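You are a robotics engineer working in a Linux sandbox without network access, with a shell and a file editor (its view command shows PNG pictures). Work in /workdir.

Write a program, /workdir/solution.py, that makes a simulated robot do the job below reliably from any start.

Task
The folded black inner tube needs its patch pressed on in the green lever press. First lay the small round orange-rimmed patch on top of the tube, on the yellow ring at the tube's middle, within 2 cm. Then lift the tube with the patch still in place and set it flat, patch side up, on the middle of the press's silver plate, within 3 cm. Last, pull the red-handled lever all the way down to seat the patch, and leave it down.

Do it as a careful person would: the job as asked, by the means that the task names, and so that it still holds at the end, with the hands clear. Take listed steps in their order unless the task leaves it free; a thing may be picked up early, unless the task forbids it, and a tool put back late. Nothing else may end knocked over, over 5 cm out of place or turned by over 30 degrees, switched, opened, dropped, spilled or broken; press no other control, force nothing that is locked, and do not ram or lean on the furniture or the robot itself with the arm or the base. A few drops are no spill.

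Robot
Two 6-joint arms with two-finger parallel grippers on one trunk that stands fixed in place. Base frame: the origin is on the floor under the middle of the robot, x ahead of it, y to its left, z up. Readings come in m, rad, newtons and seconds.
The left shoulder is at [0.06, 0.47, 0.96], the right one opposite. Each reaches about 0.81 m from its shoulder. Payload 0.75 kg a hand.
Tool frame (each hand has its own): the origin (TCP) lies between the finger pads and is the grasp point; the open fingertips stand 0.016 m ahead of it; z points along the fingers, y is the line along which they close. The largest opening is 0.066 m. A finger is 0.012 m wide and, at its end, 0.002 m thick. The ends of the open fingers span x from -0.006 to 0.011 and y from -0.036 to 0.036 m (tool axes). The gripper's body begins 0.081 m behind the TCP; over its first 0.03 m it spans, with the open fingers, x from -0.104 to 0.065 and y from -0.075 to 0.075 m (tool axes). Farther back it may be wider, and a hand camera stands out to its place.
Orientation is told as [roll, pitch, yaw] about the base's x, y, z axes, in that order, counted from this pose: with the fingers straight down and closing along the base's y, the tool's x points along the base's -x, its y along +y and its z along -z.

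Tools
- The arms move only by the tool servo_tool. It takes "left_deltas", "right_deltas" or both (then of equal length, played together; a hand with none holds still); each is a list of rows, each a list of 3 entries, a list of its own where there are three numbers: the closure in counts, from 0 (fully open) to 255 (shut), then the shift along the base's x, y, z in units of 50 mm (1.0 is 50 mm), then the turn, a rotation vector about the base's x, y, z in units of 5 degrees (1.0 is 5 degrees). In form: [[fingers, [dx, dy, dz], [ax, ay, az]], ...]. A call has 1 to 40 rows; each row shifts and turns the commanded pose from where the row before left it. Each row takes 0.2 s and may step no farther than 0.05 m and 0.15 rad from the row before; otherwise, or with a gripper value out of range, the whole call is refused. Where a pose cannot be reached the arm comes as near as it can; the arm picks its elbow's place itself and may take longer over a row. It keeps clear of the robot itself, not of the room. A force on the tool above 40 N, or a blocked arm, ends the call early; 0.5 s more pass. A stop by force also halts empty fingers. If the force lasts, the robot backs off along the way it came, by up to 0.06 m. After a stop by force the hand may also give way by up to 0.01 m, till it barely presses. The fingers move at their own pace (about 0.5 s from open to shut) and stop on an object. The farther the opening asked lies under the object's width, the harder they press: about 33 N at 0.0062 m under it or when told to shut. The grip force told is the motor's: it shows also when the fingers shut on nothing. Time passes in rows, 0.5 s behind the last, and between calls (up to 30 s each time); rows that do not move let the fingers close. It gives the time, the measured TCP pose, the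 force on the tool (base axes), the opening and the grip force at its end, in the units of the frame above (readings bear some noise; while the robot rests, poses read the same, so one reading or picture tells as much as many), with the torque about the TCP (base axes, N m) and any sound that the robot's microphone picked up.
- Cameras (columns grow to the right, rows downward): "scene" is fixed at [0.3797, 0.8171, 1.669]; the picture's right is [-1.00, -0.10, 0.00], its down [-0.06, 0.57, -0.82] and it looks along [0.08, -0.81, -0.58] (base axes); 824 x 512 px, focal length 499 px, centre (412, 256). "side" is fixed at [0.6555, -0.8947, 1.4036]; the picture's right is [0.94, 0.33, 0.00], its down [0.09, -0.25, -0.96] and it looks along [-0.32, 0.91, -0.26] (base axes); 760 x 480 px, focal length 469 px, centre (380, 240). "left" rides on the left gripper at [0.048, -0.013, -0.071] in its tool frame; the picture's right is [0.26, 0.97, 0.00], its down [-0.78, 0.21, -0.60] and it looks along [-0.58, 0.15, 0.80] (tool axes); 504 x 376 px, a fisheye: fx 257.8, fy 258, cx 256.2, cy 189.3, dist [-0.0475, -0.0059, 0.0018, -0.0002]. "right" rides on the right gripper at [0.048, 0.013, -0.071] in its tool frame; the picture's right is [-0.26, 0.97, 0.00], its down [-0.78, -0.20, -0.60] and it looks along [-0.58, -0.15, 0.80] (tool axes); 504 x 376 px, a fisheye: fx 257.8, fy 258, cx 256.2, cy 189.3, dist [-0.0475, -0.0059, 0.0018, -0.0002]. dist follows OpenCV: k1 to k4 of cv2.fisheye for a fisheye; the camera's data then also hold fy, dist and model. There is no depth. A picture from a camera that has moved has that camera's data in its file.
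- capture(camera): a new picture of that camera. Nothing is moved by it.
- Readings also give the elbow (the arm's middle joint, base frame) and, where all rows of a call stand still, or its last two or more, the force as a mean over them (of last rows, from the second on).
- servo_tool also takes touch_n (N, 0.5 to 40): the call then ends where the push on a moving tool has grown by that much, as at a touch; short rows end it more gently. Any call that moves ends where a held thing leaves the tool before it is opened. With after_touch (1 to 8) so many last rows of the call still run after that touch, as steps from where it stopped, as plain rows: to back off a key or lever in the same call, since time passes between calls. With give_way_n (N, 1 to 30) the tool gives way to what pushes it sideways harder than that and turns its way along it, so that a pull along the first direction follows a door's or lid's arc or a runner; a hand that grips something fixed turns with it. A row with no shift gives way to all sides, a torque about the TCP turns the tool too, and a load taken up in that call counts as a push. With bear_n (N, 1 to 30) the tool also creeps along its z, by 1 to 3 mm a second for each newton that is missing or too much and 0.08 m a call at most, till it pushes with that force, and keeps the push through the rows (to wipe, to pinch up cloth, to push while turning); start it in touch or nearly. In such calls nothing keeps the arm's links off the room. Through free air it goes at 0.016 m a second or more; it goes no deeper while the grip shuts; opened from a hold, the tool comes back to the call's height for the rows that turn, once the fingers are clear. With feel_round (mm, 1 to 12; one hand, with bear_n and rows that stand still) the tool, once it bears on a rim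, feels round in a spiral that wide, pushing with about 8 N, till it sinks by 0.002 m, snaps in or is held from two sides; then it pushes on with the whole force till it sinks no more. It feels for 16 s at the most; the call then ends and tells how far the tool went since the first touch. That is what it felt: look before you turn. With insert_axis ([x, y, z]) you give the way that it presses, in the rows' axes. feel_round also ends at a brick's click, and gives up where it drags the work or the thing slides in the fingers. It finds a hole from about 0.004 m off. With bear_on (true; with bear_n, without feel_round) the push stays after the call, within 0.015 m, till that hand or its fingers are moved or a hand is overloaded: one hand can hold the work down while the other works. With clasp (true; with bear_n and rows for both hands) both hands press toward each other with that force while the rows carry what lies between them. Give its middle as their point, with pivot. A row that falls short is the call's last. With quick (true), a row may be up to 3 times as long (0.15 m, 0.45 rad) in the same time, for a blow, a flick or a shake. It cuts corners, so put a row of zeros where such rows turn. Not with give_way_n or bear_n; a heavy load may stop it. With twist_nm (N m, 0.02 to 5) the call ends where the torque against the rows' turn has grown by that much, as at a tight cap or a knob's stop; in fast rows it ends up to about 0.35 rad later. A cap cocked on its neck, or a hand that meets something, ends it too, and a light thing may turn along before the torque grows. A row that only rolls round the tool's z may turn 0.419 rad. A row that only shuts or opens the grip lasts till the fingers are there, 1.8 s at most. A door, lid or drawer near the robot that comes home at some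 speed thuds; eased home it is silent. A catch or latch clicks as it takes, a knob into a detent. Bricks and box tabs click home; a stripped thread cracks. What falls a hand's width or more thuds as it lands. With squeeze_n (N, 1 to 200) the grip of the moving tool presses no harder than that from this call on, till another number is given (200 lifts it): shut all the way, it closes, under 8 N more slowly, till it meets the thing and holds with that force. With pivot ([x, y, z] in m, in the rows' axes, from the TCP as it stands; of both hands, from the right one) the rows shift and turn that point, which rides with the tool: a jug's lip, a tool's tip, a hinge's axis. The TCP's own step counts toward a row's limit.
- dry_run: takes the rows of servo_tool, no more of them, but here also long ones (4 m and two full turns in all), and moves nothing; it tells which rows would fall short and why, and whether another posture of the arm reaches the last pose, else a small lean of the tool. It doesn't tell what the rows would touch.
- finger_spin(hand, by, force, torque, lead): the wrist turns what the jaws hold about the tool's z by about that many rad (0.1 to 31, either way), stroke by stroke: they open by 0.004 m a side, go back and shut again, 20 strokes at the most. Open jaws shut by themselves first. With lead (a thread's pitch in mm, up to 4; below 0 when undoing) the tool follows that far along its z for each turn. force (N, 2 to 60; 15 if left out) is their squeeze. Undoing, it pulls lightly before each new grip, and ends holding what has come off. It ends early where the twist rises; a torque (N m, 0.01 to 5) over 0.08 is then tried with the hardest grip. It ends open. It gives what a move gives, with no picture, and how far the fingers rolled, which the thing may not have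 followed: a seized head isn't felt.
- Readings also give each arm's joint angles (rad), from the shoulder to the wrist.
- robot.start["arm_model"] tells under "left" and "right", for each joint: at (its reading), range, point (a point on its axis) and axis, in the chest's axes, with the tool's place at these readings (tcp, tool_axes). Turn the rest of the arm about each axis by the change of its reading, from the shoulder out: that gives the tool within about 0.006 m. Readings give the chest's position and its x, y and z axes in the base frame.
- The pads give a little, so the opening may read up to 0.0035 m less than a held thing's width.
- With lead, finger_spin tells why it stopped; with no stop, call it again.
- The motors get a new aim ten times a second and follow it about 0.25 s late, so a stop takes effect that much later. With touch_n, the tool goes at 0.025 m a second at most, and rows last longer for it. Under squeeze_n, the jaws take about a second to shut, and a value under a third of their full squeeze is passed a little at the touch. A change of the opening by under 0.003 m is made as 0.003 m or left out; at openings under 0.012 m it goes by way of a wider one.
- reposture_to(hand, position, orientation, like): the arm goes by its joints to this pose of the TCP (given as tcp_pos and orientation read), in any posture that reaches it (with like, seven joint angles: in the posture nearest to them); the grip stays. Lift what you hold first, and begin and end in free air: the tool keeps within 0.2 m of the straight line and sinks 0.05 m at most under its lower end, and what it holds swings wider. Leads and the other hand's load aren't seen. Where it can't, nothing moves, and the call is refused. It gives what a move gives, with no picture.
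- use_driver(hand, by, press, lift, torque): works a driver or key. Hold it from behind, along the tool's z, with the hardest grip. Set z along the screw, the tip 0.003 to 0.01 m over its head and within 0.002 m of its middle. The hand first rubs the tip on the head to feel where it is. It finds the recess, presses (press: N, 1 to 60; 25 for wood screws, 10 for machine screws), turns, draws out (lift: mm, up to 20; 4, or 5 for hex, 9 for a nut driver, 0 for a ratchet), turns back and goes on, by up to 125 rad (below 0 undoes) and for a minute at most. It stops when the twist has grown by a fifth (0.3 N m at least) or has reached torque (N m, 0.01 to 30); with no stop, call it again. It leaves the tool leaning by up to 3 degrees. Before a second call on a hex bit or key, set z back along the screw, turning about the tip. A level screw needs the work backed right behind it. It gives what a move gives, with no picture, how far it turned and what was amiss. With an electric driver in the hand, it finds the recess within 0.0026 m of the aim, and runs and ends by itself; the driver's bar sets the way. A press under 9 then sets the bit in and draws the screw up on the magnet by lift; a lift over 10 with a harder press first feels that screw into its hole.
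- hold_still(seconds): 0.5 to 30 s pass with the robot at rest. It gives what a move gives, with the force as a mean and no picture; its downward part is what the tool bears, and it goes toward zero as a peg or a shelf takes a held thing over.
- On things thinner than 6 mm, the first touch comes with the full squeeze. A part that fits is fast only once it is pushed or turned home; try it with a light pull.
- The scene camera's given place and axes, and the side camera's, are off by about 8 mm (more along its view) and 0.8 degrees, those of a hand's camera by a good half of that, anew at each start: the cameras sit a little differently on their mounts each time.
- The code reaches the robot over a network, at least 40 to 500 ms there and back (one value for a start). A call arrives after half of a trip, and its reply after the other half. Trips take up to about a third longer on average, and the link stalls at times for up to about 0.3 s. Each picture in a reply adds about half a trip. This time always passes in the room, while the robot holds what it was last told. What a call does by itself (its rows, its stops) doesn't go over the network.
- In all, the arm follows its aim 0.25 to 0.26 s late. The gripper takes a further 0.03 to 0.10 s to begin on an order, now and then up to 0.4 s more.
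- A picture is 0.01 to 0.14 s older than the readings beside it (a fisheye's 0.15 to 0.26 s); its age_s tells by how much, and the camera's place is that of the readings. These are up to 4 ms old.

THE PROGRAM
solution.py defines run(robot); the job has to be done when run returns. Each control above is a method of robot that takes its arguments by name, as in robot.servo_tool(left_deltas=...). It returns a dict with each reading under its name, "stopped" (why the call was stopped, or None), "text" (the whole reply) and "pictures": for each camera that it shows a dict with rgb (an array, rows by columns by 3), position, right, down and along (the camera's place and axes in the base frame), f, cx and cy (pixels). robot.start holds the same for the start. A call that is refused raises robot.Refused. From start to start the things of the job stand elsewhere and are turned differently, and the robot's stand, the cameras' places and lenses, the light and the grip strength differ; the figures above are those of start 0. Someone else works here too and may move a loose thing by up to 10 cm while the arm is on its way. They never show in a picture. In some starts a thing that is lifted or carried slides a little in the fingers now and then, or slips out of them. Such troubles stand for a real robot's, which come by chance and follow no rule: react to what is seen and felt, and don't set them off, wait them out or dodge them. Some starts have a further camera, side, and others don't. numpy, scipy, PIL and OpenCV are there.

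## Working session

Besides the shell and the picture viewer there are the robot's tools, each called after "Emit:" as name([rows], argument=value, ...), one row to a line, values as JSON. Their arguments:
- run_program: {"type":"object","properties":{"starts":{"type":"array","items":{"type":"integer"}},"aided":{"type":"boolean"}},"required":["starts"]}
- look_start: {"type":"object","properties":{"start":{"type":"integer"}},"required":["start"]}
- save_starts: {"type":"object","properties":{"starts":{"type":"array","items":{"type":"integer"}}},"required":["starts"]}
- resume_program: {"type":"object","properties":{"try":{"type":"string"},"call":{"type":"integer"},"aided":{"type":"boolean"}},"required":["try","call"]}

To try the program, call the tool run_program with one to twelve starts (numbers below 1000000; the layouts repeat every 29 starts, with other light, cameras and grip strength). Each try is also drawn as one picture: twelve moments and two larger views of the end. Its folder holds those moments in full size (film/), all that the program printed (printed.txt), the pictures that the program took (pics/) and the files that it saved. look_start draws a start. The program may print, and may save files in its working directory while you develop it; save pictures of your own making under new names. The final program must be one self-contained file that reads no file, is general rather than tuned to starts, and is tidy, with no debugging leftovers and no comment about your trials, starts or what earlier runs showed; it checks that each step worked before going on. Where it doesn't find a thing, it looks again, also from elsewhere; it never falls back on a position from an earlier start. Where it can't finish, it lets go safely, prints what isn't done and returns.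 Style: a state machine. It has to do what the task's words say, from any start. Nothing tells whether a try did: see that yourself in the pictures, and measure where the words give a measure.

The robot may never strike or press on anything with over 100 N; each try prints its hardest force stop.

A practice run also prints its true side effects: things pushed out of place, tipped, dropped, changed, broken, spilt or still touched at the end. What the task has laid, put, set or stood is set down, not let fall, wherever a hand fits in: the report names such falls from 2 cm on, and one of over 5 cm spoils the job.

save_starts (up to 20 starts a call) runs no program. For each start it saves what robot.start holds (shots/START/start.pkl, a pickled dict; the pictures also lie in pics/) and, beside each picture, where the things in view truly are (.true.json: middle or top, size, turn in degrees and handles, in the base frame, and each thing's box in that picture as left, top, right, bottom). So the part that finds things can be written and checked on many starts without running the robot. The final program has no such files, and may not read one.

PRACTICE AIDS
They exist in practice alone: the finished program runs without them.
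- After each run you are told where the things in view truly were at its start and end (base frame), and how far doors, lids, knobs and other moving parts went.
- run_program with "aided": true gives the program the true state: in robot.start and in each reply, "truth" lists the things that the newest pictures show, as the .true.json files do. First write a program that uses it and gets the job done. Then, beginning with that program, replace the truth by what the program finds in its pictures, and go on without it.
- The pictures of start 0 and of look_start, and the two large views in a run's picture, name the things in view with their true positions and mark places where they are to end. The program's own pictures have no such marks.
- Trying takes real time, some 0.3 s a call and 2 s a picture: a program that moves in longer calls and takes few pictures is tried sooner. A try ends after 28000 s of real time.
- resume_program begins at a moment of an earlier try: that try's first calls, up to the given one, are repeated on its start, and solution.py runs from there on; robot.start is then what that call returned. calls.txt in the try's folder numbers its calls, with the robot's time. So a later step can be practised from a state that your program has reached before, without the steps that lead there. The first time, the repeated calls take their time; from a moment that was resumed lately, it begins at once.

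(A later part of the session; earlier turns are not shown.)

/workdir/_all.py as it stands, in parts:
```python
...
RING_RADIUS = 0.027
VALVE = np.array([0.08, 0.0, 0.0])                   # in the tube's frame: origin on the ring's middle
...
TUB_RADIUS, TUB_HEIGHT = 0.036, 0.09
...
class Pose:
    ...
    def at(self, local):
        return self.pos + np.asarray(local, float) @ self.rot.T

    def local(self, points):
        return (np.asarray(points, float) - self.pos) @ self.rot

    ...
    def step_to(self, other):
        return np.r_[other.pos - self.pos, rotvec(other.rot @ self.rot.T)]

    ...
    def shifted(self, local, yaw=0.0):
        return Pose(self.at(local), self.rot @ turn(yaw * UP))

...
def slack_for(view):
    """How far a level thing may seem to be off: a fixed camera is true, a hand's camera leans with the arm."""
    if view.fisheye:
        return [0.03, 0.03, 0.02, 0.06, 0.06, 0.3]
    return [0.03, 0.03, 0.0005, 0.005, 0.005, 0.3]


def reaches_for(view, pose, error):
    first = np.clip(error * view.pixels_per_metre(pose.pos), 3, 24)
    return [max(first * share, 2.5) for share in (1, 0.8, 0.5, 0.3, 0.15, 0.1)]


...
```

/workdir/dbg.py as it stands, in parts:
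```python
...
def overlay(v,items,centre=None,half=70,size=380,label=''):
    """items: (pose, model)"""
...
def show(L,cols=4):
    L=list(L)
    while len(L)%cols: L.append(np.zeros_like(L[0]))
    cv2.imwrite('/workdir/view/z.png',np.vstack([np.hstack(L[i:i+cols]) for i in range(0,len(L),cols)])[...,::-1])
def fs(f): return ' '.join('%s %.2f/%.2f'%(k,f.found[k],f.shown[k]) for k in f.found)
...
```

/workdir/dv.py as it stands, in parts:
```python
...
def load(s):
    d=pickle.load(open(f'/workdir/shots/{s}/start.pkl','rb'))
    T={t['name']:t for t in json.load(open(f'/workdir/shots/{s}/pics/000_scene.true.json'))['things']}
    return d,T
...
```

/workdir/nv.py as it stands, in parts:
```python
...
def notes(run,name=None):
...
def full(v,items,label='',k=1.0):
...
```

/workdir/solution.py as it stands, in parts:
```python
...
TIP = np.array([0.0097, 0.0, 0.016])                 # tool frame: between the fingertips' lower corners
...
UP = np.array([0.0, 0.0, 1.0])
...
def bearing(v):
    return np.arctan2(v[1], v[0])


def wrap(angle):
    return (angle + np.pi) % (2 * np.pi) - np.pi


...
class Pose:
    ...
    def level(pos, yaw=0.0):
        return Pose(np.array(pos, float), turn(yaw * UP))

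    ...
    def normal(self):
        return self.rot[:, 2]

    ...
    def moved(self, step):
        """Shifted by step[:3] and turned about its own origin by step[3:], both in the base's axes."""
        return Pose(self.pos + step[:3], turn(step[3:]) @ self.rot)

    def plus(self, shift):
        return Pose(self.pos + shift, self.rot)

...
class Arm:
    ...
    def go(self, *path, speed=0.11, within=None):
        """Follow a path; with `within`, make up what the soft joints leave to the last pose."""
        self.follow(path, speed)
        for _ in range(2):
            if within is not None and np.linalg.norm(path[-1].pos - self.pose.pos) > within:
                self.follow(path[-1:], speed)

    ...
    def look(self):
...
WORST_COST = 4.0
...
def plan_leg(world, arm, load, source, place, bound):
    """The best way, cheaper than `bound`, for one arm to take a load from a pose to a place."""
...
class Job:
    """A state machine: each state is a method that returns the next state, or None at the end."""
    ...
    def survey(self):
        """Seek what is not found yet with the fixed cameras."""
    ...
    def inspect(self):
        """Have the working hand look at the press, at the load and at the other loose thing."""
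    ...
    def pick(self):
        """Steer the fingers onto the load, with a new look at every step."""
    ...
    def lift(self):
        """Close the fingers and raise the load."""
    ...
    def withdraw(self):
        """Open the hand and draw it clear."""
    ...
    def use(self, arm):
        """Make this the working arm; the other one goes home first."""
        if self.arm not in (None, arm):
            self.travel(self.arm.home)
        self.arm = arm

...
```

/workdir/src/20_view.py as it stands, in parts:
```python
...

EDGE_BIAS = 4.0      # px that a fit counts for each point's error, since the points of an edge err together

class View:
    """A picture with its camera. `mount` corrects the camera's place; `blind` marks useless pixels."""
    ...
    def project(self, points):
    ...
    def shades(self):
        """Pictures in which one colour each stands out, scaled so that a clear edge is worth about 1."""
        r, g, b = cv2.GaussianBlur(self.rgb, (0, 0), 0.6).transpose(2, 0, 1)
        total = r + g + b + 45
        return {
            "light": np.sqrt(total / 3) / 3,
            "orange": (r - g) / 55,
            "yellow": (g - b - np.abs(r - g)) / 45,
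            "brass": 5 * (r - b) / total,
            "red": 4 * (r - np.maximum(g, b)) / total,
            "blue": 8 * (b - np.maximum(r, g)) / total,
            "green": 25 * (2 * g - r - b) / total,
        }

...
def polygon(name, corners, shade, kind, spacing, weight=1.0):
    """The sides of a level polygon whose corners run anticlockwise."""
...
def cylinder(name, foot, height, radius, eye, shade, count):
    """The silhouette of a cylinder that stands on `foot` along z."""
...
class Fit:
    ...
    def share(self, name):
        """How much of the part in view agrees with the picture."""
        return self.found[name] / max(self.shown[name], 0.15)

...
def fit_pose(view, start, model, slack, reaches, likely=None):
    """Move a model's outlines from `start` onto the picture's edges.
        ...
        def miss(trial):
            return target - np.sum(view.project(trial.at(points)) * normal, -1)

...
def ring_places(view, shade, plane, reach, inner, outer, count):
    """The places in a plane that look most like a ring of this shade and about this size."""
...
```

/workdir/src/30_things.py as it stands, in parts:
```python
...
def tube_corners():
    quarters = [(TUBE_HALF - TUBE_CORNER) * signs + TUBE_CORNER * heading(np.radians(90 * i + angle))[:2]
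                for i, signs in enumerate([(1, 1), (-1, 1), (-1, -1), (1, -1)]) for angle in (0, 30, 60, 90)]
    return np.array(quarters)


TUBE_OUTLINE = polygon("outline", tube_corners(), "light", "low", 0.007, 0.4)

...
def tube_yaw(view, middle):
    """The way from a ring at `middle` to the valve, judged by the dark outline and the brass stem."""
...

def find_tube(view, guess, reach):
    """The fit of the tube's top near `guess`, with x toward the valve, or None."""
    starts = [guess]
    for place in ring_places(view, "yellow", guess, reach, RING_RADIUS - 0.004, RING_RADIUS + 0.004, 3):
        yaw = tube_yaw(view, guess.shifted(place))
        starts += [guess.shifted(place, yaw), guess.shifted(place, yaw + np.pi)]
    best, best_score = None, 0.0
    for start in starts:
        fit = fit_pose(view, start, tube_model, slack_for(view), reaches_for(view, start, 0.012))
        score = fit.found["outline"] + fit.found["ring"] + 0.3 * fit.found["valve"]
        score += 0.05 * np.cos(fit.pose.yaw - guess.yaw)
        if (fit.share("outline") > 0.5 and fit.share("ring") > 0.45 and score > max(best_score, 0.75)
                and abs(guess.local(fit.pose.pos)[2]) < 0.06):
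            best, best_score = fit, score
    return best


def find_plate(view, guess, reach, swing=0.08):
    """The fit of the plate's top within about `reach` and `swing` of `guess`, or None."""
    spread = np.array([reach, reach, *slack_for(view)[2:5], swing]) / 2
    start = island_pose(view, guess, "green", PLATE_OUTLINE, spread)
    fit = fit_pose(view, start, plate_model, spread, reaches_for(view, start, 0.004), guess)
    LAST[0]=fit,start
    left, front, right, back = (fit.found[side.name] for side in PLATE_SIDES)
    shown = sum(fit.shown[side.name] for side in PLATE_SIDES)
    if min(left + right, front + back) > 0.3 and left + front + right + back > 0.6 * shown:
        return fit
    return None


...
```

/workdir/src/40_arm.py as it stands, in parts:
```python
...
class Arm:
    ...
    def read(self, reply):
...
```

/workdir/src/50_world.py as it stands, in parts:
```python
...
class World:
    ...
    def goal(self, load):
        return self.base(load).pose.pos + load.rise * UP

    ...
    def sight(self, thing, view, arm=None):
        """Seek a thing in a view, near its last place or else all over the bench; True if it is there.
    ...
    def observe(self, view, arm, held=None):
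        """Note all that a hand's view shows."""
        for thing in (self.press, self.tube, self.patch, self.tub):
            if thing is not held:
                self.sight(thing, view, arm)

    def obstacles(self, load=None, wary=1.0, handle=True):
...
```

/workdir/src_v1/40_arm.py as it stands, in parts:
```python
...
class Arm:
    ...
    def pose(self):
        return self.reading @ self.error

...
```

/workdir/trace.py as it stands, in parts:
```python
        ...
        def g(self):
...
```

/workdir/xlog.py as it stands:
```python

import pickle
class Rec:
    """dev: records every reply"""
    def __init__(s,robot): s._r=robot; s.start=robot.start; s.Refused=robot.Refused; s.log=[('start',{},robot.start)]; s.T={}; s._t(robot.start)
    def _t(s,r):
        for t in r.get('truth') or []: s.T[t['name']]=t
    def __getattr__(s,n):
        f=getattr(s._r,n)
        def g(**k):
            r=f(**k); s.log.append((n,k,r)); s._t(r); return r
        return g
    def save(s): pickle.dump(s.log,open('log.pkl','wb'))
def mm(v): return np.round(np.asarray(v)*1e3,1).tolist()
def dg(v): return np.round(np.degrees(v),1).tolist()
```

```bash
cd /workdir && cat > lk.py <<'E'
from nv import *
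run=sys.argv[1]; cols=int(sys.argv[2]); k=float(sys.argv[3]); want=[int(a) for a in sys.argv[4:]]
M={'press':plate_model,'tube':tube_model,'patch':patch_model}
d=glob.glob(f'/workdir/runs/{run}*')[0]; L=pickle.load(open(d+'/log.pkl','rb'))
N=[n for n in notes(run) if n['idx'] in want]; ims=[]
for i in want:
    ns=[n for n in N if n['idx']==i]
    if ns:
        v=ns[-1]['view']; v.camera=ns[-1]['cam2']; v.blind[:]=0
        items=[(n['res'],M[n['name']],None) if n['ok'] else (n['guess'],M[n['name']],(255,255,0)) for n in ns if n['name'] in M]
    else: v=View(list(L[i][2]['pictures'].values())[0]); v.blind[:]=0; items=[]
    im=full(v,items,str(i),k); im=(255*(im/255.)**.75).astype(np.uint8)
    ims.append(cv2.resize(im,(int(504*k),int(376*k)),interpolation=cv2.INTER_AREA))
show(ims,cols)
E
python3 lk.py 010 4 1 73 77 79 83 85 87 89 94 107 111 126 128; python3 - <<'E'
import pickle
L=pickle.load(open('/workdir/runs/010_start0/log.pkl','rb'))
for i,(n,k,r) in enumerate(L[:115]):
    if i in range(72,95) or i in range(105,115):
        if n=='capture':
            t={t['name']:t for t in r['truth']}.get('folded inner tube'); print(i,t and {k:t[k] for k in t if k not in('name','box','size')})
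        else: print(i,n,r['left_gripper_width'],r['left_gripper_force'],r['left_force'],r['left_tcp_pos'],r['stopped'])
    if 12<i<24 and n!='capture': print(i,n,r['right_gripper_width'],r['right_gripper_force'],r['right_force'],r['right_tcp_pos'],r['stopped'])
E
```

```text
13 servo_tool 0.0581 0.0 [-17.5, -9.4, 5.2] [0.6324, -0.1427, 0.9037] None
15 servo_tool 0.0581 0.0 [2.0, 2.3, 6.8] [0.6357, -0.1436, 0.9041] None
17 servo_tool 0.0585 1.3 [7.9, 5.9, 5.2] [0.6355, -0.1441, 0.9036] None
19 servo_tool 0.0581 0.4 [20.2, 13.2, 6.4] [0.6346, -0.1451, 0.9038] None
21 servo_tool 0.0481 5.0 [15.8, 8.6, 8.4] [0.6337, -0.1465, 0.9041] None
22 servo_tool 0.0581 0.2 [9.6, 6.8, 7.2] [0.6351, -0.1496, 0.9039] None
23 servo_tool 0.0577 0.0 [18.8, 11.6, -4.1] [0.61, -0.1638, 0.9287] None
72 servo_tool 0.03 0.1 [-12.2, 7.0, 3.3] [0.5527, 0.0987, 0.9099] None
73 {'centre': [0.548, 0.007, 0.897], 'yaw': 90.0, 'tilt': 0, 'foot_top_z': [0.88, 0.915]}
74 servo_tool 0.0067 33.4 [-6.2, 5.6, 3.9] [0.5539, 0.0989, 0.9098] None
75 servo_tool 0.0063 33.1 [0.0, -1.3, -11.9] [0.5523, 0.0998, 0.9375] None
76 servo_tool 0.0059 32.5 [-0.7, -0.4, -11.4] [0.5542, 0.0985, 0.946] None
77 {'centre': [0.525, 0.013, 0.921], 'yaw': 71.0, 'tilt': 14, 'foot_top_z': [0.881, 0.961]}
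78 servo_tool 0.0059 33.2 [13.6, -8.6, -6.4] [0.5136, 0.1485, 0.957] None
79 {'centre': [0.516, 0.06, 0.935], 'yaw': 92.0, 'tilt': 13, 'foot_top_z': [0.896, 0.975]}
80 servo_tool 0.0059 33.0 [14.0, -9.4, -5.9] [0.4891, 0.2072, 0.9511] None
81 {'centre': [0.523, 0.125, 0.935], 'yaw': 113.0, 'tilt': 12, 'foot_top_z': [0.897, 0.972]}
82 servo_tool 0.0059 33.1 [-7.9, 9.4, -1.7] [0.4779, 0.2534, 0.9468] None
83 {'centre': [0.538, 0.188, 0.934], 'yaw': 134.0, 'tilt': 12, 'foot_top_z': [0.898, 0.971]}
84 servo_tool 0.0059 33.2 [-10.4, 6.2, -1.0] [0.5021, 0.2719, 0.9376] None
85 {'centre': [0.569, 0.213, 0.93], 'yaw': 139.0, 'tilt': 10, 'foot_top_z': [0.899, 0.961]}
86 servo_tool 0.0059 33.2 [-0.7, -1.3, 5.2] [0.5058, 0.2761, 0.9335] None
87 {'centre': [0.572, 0.216, 0.928], 'yaw': 139.0, 'tilt': 9, 'foot_top_z': [0.899, 0.956]}
88 servo_tool 0.0059 33.0 [0.0, -3.9, 8.5] [0.5053, 0.2765, 0.9196] None
89 {'centre': [0.571, 0.216, 0.917], 'yaw': 139.0, 'tilt': 0, 'foot_top_z': [0.9, 0.935]}
90 servo_tool 0.03 0.1 [0.4, -2.2, 6.2] [0.5059, 0.2779, 0.9195] None
91 servo_tool 0.03 0.0 [4.1, -2.8, -7.3] [0.4791, 0.2658, 0.9618] None
92 servo_tool 0.0659 0.0 [3.1, -2.9, -6.8] [0.4786, 0.2657, 0.9617] None
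93 servo_tool 0.0659 0.0 [0.4, -1.6, -7.8] [0.4407, 0.3107, 1.0298] None
94 {'centre': [0.571, 0.215, 0.917], 'yaw': 139.0, 'tilt': 0, 'foot_top_z': [0.9, 0.935]}
105 {'centre': [0.571, 0.215, 0.917], 'yaw': 139.0, 'tilt': 0, 'foot_top_z': [0.9, 0.935]}
106 servo_tool 0.03 0.0 [11.7, -4.4, -4.7] [0.5115, 0.2788, 0.9254] None
107 {'centre': [0.571, 0.215, 0.917], 'yaw': 139.0, 'tilt': 0, 'foot_top_z': [0.9, 0.935]}
108 servo_tool 0.0063 33.2 [7.0, -1.1, -0.9] [0.5102, 0.2787, 0.9257] None
109 servo_tool 0.0063 32.8 [2.0, 0.2, -8.2] [0.5078, 0.2791, 0.9347] None
110 servo_tool 0.0063 32.9 [0.9, 1.2, -9.4] [0.5107, 0.2777, 0.943] None
111 {'centre': [0.568, 0.213, 0.928], 'yaw': 136.0, 'tilt': 6, 'foot_top_z': [0.899, 0.957]}
112 servo_tool 0.0 26.0 [-0.8, 0.6, -0.7] [0.488, 0.2862, 0.9467] stopped in row 6 (left hand): the held thing left the tool; the commanded pose is now the measured one
113 servo_tool 0.03 0.0 [3.2, -0.1, 0.9] [0.4883, 0.2862, 0.947] None
114 servo_tool 0.03 0.0 [10.8, -7.5, -2.8] [0.4749, 0.2851, 0.9706] None
```

View /workdir/view/z.png

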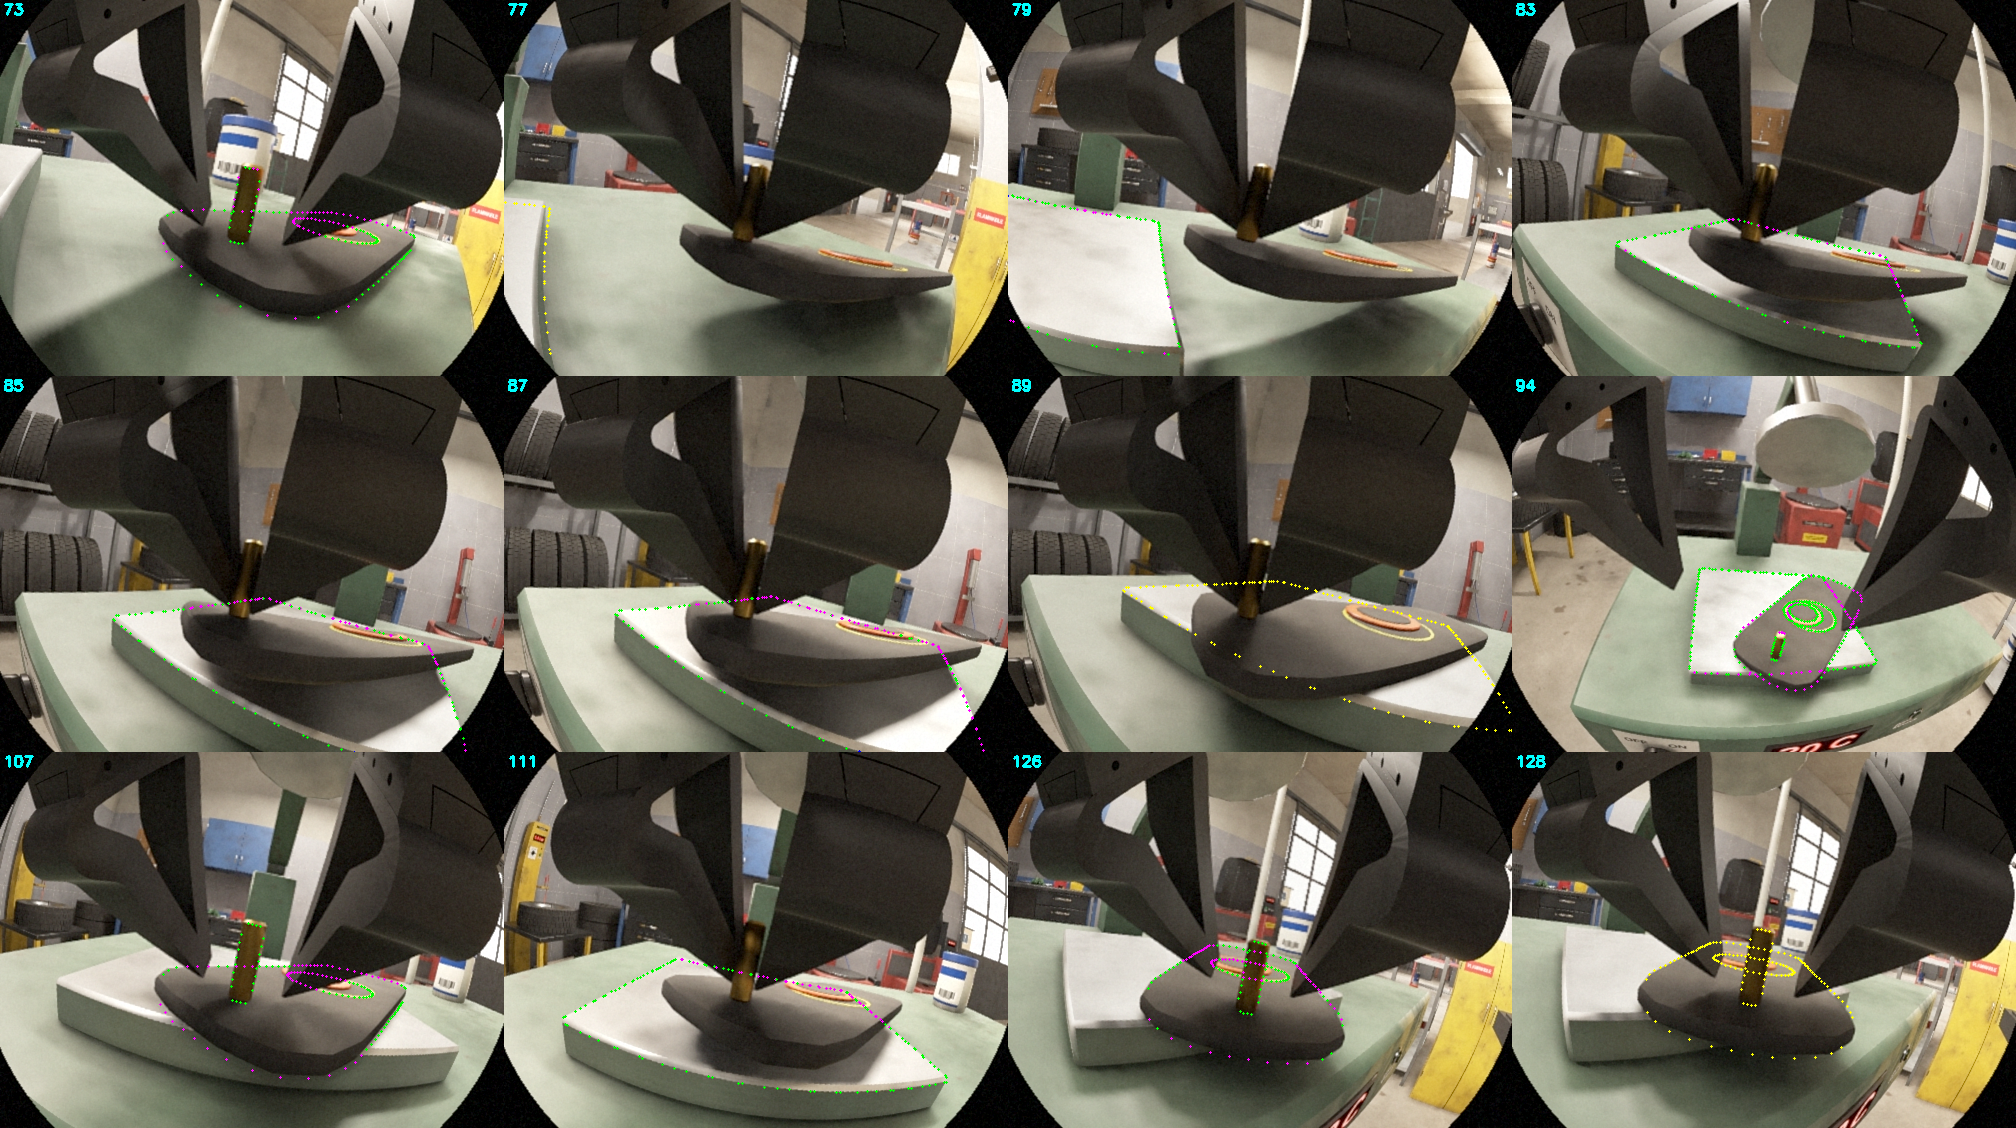

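```bash
cd /workdir && cat > t_close.py <<'E'
from nv import *
run=sys.argv[1]; ims=[]
for n in notes(run,'tube'):
    v=n['view']; g=n['guess']
    if not v.fisheye or g is None or np.linalg.norm(v.camera.pos-g.at(VALVE))>.115: continue
    if n['ok'] and len(sys.argv)<3: continue
    fit=fit_pose(v,g,tube_model,slack_for(v),reaches_for(v,g,.012))
    print(n['idx'],n['ok'],fs(fit),np.round(g.step_to(fit.pose)*1e3))
    ims.append(overlay(v,[(fit.pose,tube_model)],v.project(g.at([.07,0,0])),130,480,str(n['idx'])))
show([(255*(i/255.)**.6).astype(np.uint8) for i in ims[:8]],4)
E
python3 t_close.py 010; python3 - <<'E'
import json
d=json.load(open('/workdir/shots/0/pics/000_scene.true.json'))
for t in d['things']: print(t)
E
```

```text
128 False outline 0.22/0.49 ring 0.35/0.60 valve 1.00/1.00 [-1.  0. -0. -5.  8. -2.]
142 False outline 0.26/0.51 ring 0.08/0.65 valve 0.79/1.00 [ 3.  7. -3. 65. 19. 95.]
156 False outline 0.22/0.53 ring 0.06/0.65 valve 0.96/1.00 [ 0.  3. -6. 64. 48. 30.]
170 False outline 0.21/0.49 ring 0.10/0.60 valve 0.92/1.00 [ -2.   1.  -6.  67.  52. -11.]
182 False outline 0.21/0.51 ring 0.40/0.65 valve 1.00/1.00 [-1.  1.  0.  2. -1.  2.]
196 False outline 0.26/0.54 ring 0.06/0.67 valve 0.96/1.00 [ 3.  2. -6. 62. 40. 34.]
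208 False outline 0.22/0.51 ring 0.40/0.65 valve 0.92/1.00 [ 0.  0.  1. -2. -5.  2.]
220 False outline 0.24/0.47 ring 0.35/0.62 valve 1.00/1.00 [-0. -0. -0. -3. -3. -3.]
234 False outline 0.29/0.57 ring 0.06/0.62 valve 0.88/1.00 [ 5.  4. -6. 51. 44. 74.]
248 False outline 0.21/0.49 ring 0.38/0.60 valve 0.92/1.00 [-0. -1. -1. -1.  0. -8.]
262 False outline 0.18/0.47 ring 0.12/0.65 valve 0.83/1.00 [-0. -0. -7. 64. 48. -4.]
276 False outline 0.24/0.54 ring 0.10/0.67 valve 0.83/1.00 [ 0.  4. -6. 63. 42. 35.]
290 False outline 0.24/0.50 ring 0.38/0.60 valve 0.96/1.00 [ 1. -0. -0. -5.  6.  7.]
304 False outline 0.21/0.49 ring 0.10/0.67 valve 0.88/1.00 [-0.  2. -6. 60. 49. 16.]
318 False outline 0.19/0.46 ring 0.35/0.62 valve 0.88/1.00 [-0. -0.  0. -2. -1. -4.]
344 False outline 0.17/0.46 ring 0.35/0.62 valve 0.83/1.00 [-0.  0.  0. -3.  6. -1.]
358 False outline 0.19/0.47 ring 0.10/0.62 valve 0.92/1.00 [-0.  1. -6. 62. 47.  8.]
{'name': 'tube patch', 'centre': [0.642, -0.149, 0.881], 'size': [0.044, 0.044, 0.002], 'yaw': 62.0, 'tilt': 0, 'foot_top_z': [0.88, 0.882], 'box': [330, 285, 348, 296]}
{'name': 'folded inner tube', 'centre': [0.548, 0.008, 0.897], 'size': [0.2, 0.085, 0.035], 'yaw': 90.0, 'tilt': 0, 'foot_top_z': [0.88, 0.915], 'box': [341, 305, 389, 370]}
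{'name': 'vulcaniser plate', 'top': [0.59, 0.25, 0.9], 'size': [0.18, 0.18], 'yaw': -90.0}
{'name': 'tube vulcaniser clamp lever', 'centre': [0.659, 0.25, 1.116], 'handles': [[0.6, 0.25, 1.29]], 'moves': 'turns', 'axis': [0.0, -1.0, 0.0], 'pivot': [0.8, 0.25, 1.02], 'now': 0.0, 'shut_open': [0.0, 40.0], 'box': [182, 210, 349, 383]}
{'name': 'tube vulcaniser switch', 'centre': [0.436, 0.37, 0.83], 'handles': [[0.429, 0.37, 0.83]], 'moves': 'turns', 'axis': [1.0, 0.0, 0.0], 'pivot': [0.45, 0.37, 0.83], 'now': 0.0, 'shut_open': [0.0, 90.0], 'box': [391, 501, 409, 512]}
```

View /workdir/view/z.png

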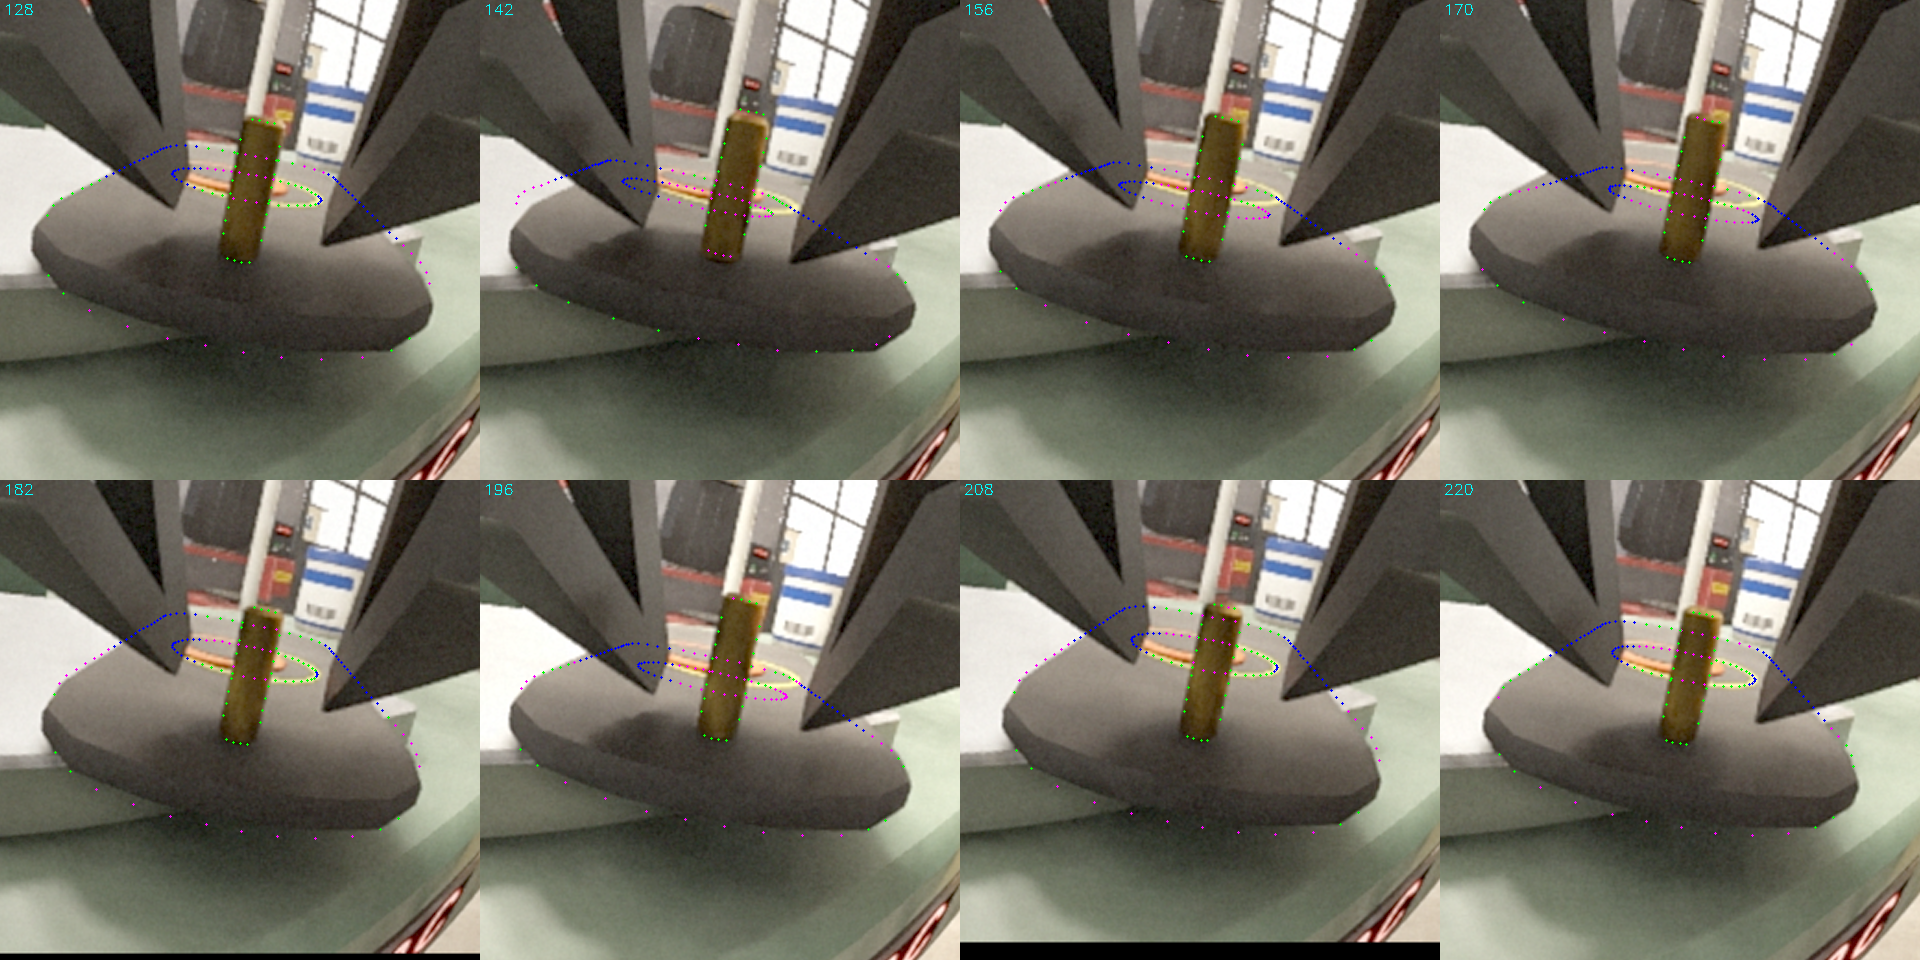

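```bash
cd /workdir && python3 - <<'E'
p='src/20_view.py'; s=open(p).read()
s=s.replace('''        return {
            "light": np.sqrt(total / 3) / 3,
''','''        light, green = np.sqrt(total / 3) / 3, 25 * (2 * g - r - b) / total
        return {
            "light": light,
            "green": green,
            "ground": light + GW[0] * green,
''').replace('''            "green": 25 * (2 * g - r - b) / total,
''','').replace("EDGE_BIAS = 4.0 ","GW=[0.2]\nEDGE_BIAS = 4.0 ")
open(p,'w').write(s)
p='src/30_things.py'; s=open(p).read()
s=s.replace('polygon("outline", tube_corners(), "light"','polygon("outline", tube_corners(), "ground"')
a=s.index('def find_tube'); b=s.index('def find_plate')
s=s[:a]+'''def find_tube(view, guess, reach):
    """The fit of the tube's top near `guess`, with x toward the valve, or None."""
    starts = [(guess, 0.004), (guess, 0.012)]
    for place in ring_places(view, "yellow", guess, reach, RING_RADIUS - 0.004, RING_RADIUS + 0.004, 3):
        yaw = tube_yaw(view, guess.shifted(place))
        starts += [(guess.shifted(place, yaw + way), 0.012) for way in (0.0, np.pi)]
    best, best_score = None, 0.0
    for start, error in starts:
        fit = fit_pose(view, start, tube_model, slack_for(view), reaches_for(view, start, error))
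        score = fit.found["outline"] + fit.found["ring"] + 0.3 * fit.found["valve"]
        score += 0.05 * np.cos(fit.pose.yaw - guess.yaw)
        shares = [fit.share(name) for name in ("outline", "ring", "valve")]
        if (min(shares[:2]) > 0.3 and np.median(shares) > 0.45 and score > max(best_score, 0.75)
                and abs(guess.local(fit.pose.pos)[2]) < 0.06):
            best, best_score = fit, score
    return best


'''+s[b:]
open(p,'w').write(s)
E
cat > t_gw.py <<'E'
from nv import *
N=[n for r in sys.argv[1:] for n in notes(r,'tube') if n['view'].fisheye and n['guess'] is not None and n['T']['folded inner tube']['foot_top_z'][0]>.8][:70]
for gw in(0,.1,.2,.35):
    GW[0]=gw; S=[];C=[];miss=[]
    for n in N:
        v=n['view']; v.__dict__.pop('shades',None); f=find_tube(v,n['guess'],.14)
        if f is None: miss.append(n['idx']); continue
        (C if np.linalg.norm(v.camera.pos-f.pose.at(VALVE))<.115 else S).append(f.share('outline'))
    print(gw,'far',np.round(np.percentile(S,[0,25,50]),2),'close',np.round(np.percentile(C,[0,25,50]),2),miss)
E
python3 t_gw.py 010
cat > t_tub.py <<'E'
from nv import *
ims=[]
for n in notes(sys.argv[1],'tub'):
    v=n['view']; v.camera=n['cam2']
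    if not n['ok']: continue
    m=lambda eye:cylinder('t',np.zeros(3),TUB_HEIGHT,TUB_RADIUS,eye,'light',10)
    print(n['idx'],np.round(n['res'].pos,3))
    ims.append(overlay(v,[(n['res'],m)],v.project(n['res'].at([0,0,.05])),70,300,str(n['idx'])))
show(ims[:12],6)
E
python3 t_tub.py 010 | head -14
```

```text
0 far [0.75 0.79 0.81] close [0.39 0.52 0.62] [42, 142]
0.1 far [0.77 0.81 0.83] close [0.35 0.54 0.63] [42]
0.2 far [0.72 0.81 0.87] close [0.38 0.58 0.64] [42]
0.35 far [0.66 0.83 0.88] close [0.38 0.58 0.67] [42]
1 [ 0.75  -0.073  0.88 ]
3 [ 0.674 -0.078  0.88 ]
5 [ 0.774 -0.045  0.88 ]
27 [ 0.738 -0.069  0.88 ]
62 [ 0.77  -0.089  0.88 ]
```

View /workdir/view/z.png

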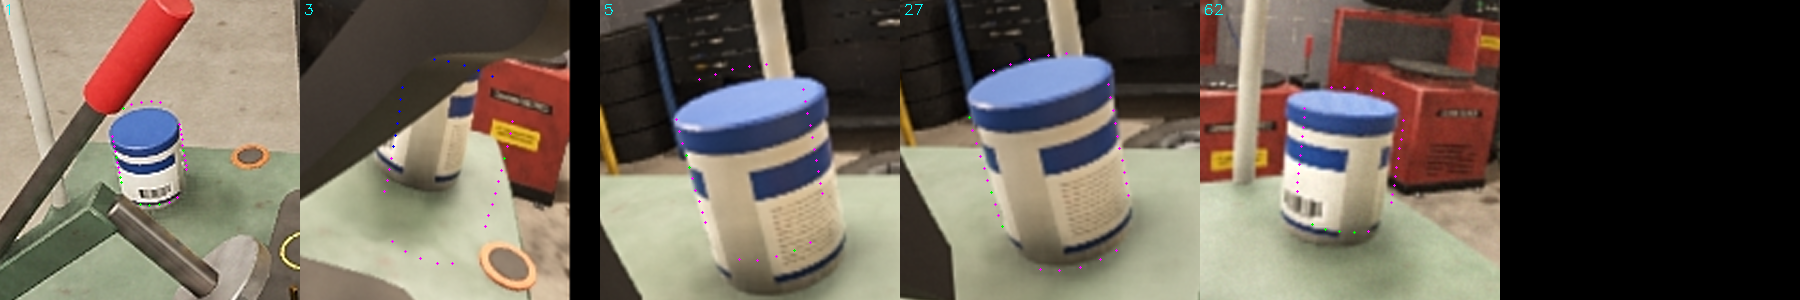

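```bash
cd /workdir && python3 - <<'E'
p='src/20_view.py'; s=open(p).read()
s=s.replace("GW=[0.2]\n","").replace("GW[0]","0.2")
open(p,'w').write(s)
p='src/50_world.py'; s=open(p).read()
s=s.replace('''        for thing in (self.press, self.tube, self.patch, self.tub):
            if thing is not held:
                self.sight(thing, view, arm)
''','''        for thing in (self.press, self.tube, self.patch):
            if thing is not held:
                self.sight(thing, view, arm)
        if self.tub.pose is None:
            self.sight(self.tub, view, arm)
''')
open(p,'w').write(s)
E
cat > e6.py <<'E'

def run(robot):
    rec=Rec(robot); job=Job(rec); w=job.world; job.survey(); load=job.load=w.tube; job.use(job.arms[0]); arm=job.arm
    def tt():
        arm.look(); t=rec.T['folded inner tube']; return '%d/%d/%.0f'%(t['tilt'],t['yaw'],(t['foot_top_z'][0]-.88)*1e3)
    try:
      for ahead,h in [(.003,.003),(-.003,.003),(0,.003),(.007,.003),(.003,.008),(-.002,.008),(.011,.003)]:
        load.ahead=ahead; load.grip=VALVE+h*UP
        job.inspect(); job.plan=plan_leg(w,arm,load,load.pose,w.goal(load),WORST_COST)
        if job.pick()!=job.lift: print(ahead,h,'no pick'); job.withdraw(); continue
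        F=Pose.level(load.pose.at(VALVE),bearing(arm.pose.normal)); tip=mm(F.local(arm.pose.at(TIP))); a=tt()
        s='%d tip %s tilt %.0f off-axis %.0f'%(len(rec.log)-1,tip,np.degrees(np.arccos(-arm.pose.normal[2])),np.degrees(wrap(bearing(arm.pose.normal)-load.pose.yaw-np.pi)))
        p0=arm.pose
        try:
            job.lift(); b=tt(); w1=arm.opening; p=arm.pose
            arm.go(p.plus([-.02,.02,0]).moved(np.r_[0,0,0,0,0,.2]),p,speed=.06); c=tt(); w2=arm.opening
            arm.go(p0,speed=.03,within=.004); print(s,a,b,c,mm([w1,w2]))
        except Stopped as e: print(s,a,'STOP',str(e)[:70])
        job.withdraw()
    finally: rec.save()
E
cat src/*.py xlog.py e6.py > solution.py
```

```text
(no output)
```

Emit:
run_program(starts=[0,5,13,10], aided=true)

```text
start 0: the program ran to its end; ended at 207 s after 157 calls; force stops 0; side effects: vulcaniser arm was not taken as far as it goes; picture: runs/011_start0/film.png
truly, at the start (base frame, m): tube patch middle [0.642, -0.149, 0.881], turned 62.0 degrees; folded inner tube middle [0.548, 0.008, 0.897], turned 90.0 degrees; vulcaniser plate top [0.59, 0.25, 0.9], turned -90.0 degrees; tube vulcaniser clamp lever middle [0.659, 0.25, 1.116], turned to 0.0 degrees (shut 0.0, open 40.0); tube vulcaniser switch middle [0.436, 0.37, 0.83], turned to 0.0 degrees (shut 0.0, open 90.0)
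truly, at the end (base frame, m): tube patch middle [0.642, -0.149, 0.881], turned 62.0 degrees; folded inner tube middle [0.538, -0.057, 0.897], turned 62.0 degrees; vulcaniser plate top [0.59, 0.25, 0.9], turned -90.0 degrees; tube vulcaniser clamp lever middle [0.659, 0.25, 1.116], turned to 0.0 degrees (shut 0.0, open 40.0); patch cement tub middle [0.737, -0.08, 0.925], turned 90.0 degrees; tube vulcaniser switch middle [0.436, 0.37, 0.83], turned to 0.0 degrees (shut 0.0, open 90.0)
truly, parts that move: tube vulcaniser clamp lever turns from 0 (shut) to 40 (open) degrees: 0 at the start, 0 to 0 on the way, 0 at the end; tube vulcaniser switch turns from 0 (shut) to 90 (open) degrees: 0 at the start, 0 to 0 on the way, 0 at the end
0.003 0.003 no pick
27 tip [-0.4, -0.1, 2.0] tilt 50 off-axis 33 0/90/0 1/89/38 1/89/47 [6.7, 6.7]
52 tip [3.3, -0.5, 1.2] tilt 50 off-axis 33 0/89/0 0/89/36 20/67/-3 [6.7, 5.9]
77 tip [9.7, 0.4, 3.9] tilt 50 off-axis 61 0/64/0 1/63/38 2/63/42 [3.7, 3.3]
100 tip [4.9, 0.2, 9.0] tilt 50 off-axis 61 0/63/0 7/62/16 7/62/26 [5.6, 5.6]
123 tip [-3.3, -0.4, 3.4] tilt 50 off-axis 62 0/62/0 0/62/38 1/62/44 [5.9, 5.9]
146 tip [11.2, -0.9, 1.0] tilt 55 off-axis 62 0/62/0 1/62/34 1/62/43 [3.3, 3.3]

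start 5: the program ran to its end; ended at 224 s after 172 calls; force stops 0; side effects: vulcaniser arm was not taken as far as it goes; picture: runs/011_start5/film.png
truly, at the start (base frame, m): tube patch middle [0.486, -0.021, 0.881], turned -79.0 degrees; folded inner tube middle [0.563, -0.001, 0.897], turned 90.0 degrees; vulcaniser plate top [0.59, 0.25, 0.9], turned -90.0 degrees; tube vulcaniser clamp lever middle [0.659, 0.25, 1.116], turned to 0.0 degrees (shut 0.0, open 40.0); tube vulcaniser switch middle [0.436, 0.37, 0.83], turned to 0.0 degrees (shut 0.0, open 90.0)
truly, at the end (base frame, m): tube patch middle [0.481, -0.018, 0.881], turned -79.0 degrees; folded inner tube middle [0.536, 0.008, 0.899], turned 68.0 degrees; vulcaniser plate top [0.59, 0.25, 0.9], turned -90.0 degrees; tube vulcaniser clamp lever middle [0.659, 0.25, 1.116], turned to 0.0 degrees (shut 0.0, open 40.0); patch cement tub middle [0.789, -0.08, 0.925], turned 90.0 degrees; tube vulcaniser switch middle [0.436, 0.37, 0.83], turned to 0.0 degrees (shut 0.0, open 90.0)
truly, parts that move: tube vulcaniser clamp lever turns from 0 (shut) to 40 (open) degrees: 0 at the start, 0 to 0 on the way, 0 at the end; tube vulcaniser switch turns from 0 (shut) to 90 (open) degrees: 0 at the start, 0 to 0 on the way, 0 at the end
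0.003 0.003 no pick
29 tip [-1.4, -0.8, 1.2] tilt 50 off-axis 52 0/90/0 1/87/34 1/87/41 [5.9, 5.9]
52 tip [2.8, 0.3, 2.7] tilt 50 off-axis 40 0/86/0 10/70/10 10/70/18 [6.1, 6.1]
75 tip [7.4, -0.0, 2.2] tilt 50 off-axis 59 1/69/0 2/68/30 3/68/35 [4.2, 4.2]
110 tip [4.5, -2.2, 3.7] tilt 49 off-axis 59 1/69/0 2/69/34 2/69/38 [5.8, 5.8]
133 tip [-2.7, -0.8, 6.1] tilt 50 off-axis 60 1/69/0 1/68/38 0/69/42 [5.9, 5.9]
164 tip [10.4, 0.5, 1.8] tilt 50 off-axis 60 1/69/0 1/68/0 1/67/0 [3.0, 3.0]

start 13: the program ran to its end; ended at 209 s after 150 calls; force stops 0; side effects: vulcaniser arm was not taken as far as it goes; picture: runs/011_start13/film.png
truly, at the start (base frame, m): tube patch middle [0.589, -0.068, 0.881], turned -149.0 degrees; folded inner tube middle [0.486, 0.061, 0.897], turned 90.0 degrees; vulcaniser plate top [0.59, 0.3, 0.9], turned -90.0 degrees; tube vulcaniser clamp lever middle [0.659, 0.3, 1.116], turned to 0.0 degrees (shut 0.0, open 40.0); tube vulcaniser switch middle [0.436, 0.42, 0.83], turned to 0.0 degrees (shut 0.0, open 90.0)
truly, at the end (base frame, m): tube patch middle [0.589, -0.068, 0.881], turned -149.0 degrees; folded inner tube middle [0.498, 0.067, 0.897], turned 57.0 degrees; vulcaniser plate top [0.59, 0.3, 0.9], turned -90.0 degrees; tube vulcaniser clamp lever middle [0.659, 0.3, 1.116], turned to 0.0 degrees (shut 0.0, open 40.0); patch cement tub middle [0.737, -0.03, 0.925], turned 90.0 degrees; tube vulcaniser switch middle [0.436, 0.42, 0.83], turned to 0.0 degrees (shut 0.0, open 90.0)
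truly, parts that move: tube vulcaniser clamp lever turns from 0 (shut) to 40 (open) degrees: 0 at the start, 0 to 0 on the way, 0 at the end; tube vulcaniser switch turns from 0 (shut) to 90 (open) degrees: 0 at the start, 0 to 0 on the way, 0 at the end
0.003 0.003 no pick
25 tip [-3.4, -0.4, 1.1] tilt 50 off-axis 41 0/89/0 0/89/38 1/88/44 [6.2, 6.2]
48 tip [-0.5, 0.2, 2.7] tilt 50 off-axis 43 0/88/0 9/73/15 9/73/21 [6.0, 6.0]
71 tip [7.6, -0.2, 1.0] tilt 50 off-axis 44 0/72/0 0/71/37 1/69/39 [4.1, 4.1]
94 tip [2.8, -0.4, 5.3] tilt 50 off-axis 47 0/69/0 15/58/-2 14/58/4 [5.7, 5.7]
117 tip [-3.3, -0.9, 3.3] tilt 50 off-axis 60 0/58/0 0/58/37 0/58/42 [5.7, 5.7]
142 tip [9.7, -0.8, 0.7] tilt 50 off-axis 60 0/58/0 0/58/0 0/57/0 [3.0, 3.0]

start 10: the program ran to its end; ended at 233 s after 171 calls; force stops 0; side effects: vulcaniser arm was not taken as far as it goes; picture: runs/011_start10/film.png
truly, at the start (base frame, m): tube patch middle [0.516, -0.103, 0.881], turned 39.0 degrees; folded inner tube middle [0.634, -0.054, 0.897], turned 90.0 degrees; vulcaniser plate top [0.59, 0.25, 0.9], turned -90.0 degrees; tube vulcaniser clamp lever middle [0.659, 0.25, 1.116], turned to 0.0 degrees (shut 0.0, open 40.0); tube vulcaniser switch middle [0.436, 0.37, 0.83], turned to 0.0 degrees (shut 0.0, open 90.0)
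truly, at the end (base frame, m): tube patch middle [0.516, -0.103, 0.881], turned 39.0 degrees; folded inner tube middle [0.628, -0.044, 0.897], turned 83.0 degrees; vulcaniser plate top [0.59, 0.25, 0.9], turned -90.0 degrees; tube vulcaniser clamp lever middle [0.659, 0.25, 1.116], turned to 0.0 degrees (shut 0.0, open 40.0); patch cement tub middle [0.75, -0.08, 0.925], turned 90.0 degrees; tube vulcaniser switch middle [0.436, 0.37, 0.83], turned to 0.0 degrees (shut 0.0, open 90.0)
truly, parts that move: tube vulcaniser clamp lever turns from 0 (shut) to 40 (open) degrees: 0 at the start, 0 to 0 on the way, 0 at the end; tube vulcaniser switch turns from 0 (shut) to 90 (open) degrees: 0 at the start, 0 to 0 on the way, 0 at the end
17 tip [1.3, 0.8, 1.3] tilt 55 off-axis 53 0/90/0 6/88/20 7/86/29 [5.4, 5.7]
42 tip [-6.0, 0.5, 1.4] tilt 55 off-axis 60 0/86/0 0/86/36 1/85/52 [6.0, 6.0]
67 tip [2.6, -1.2, 1.1] tilt 55 off-axis 60 0/85/0 3/85/29 3/85/45 [4.2, 4.2]
92 tip [4.3, 0.3, 1.2] tilt 55 off-axis 60 0/86/0 1/85/33 2/84/42 [3.9, 3.9]
115 tip [3.8, -1.4, 8.3] tilt 55 off-axis 60 0/84/0 7/84/20 6/84/34 [5.7, 5.7]
139 tip [-0.9, -0.6, 8.9] tilt 55 off-axis 61 0/85/0 1/84/35 3/84/43 [6.0, 6.0]
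162 tip [7.9, -1.2, 1.2] tilt 55 off-axis 62 0/84/0 0/84/0 0/84/0 [3.0, 3.0]
```

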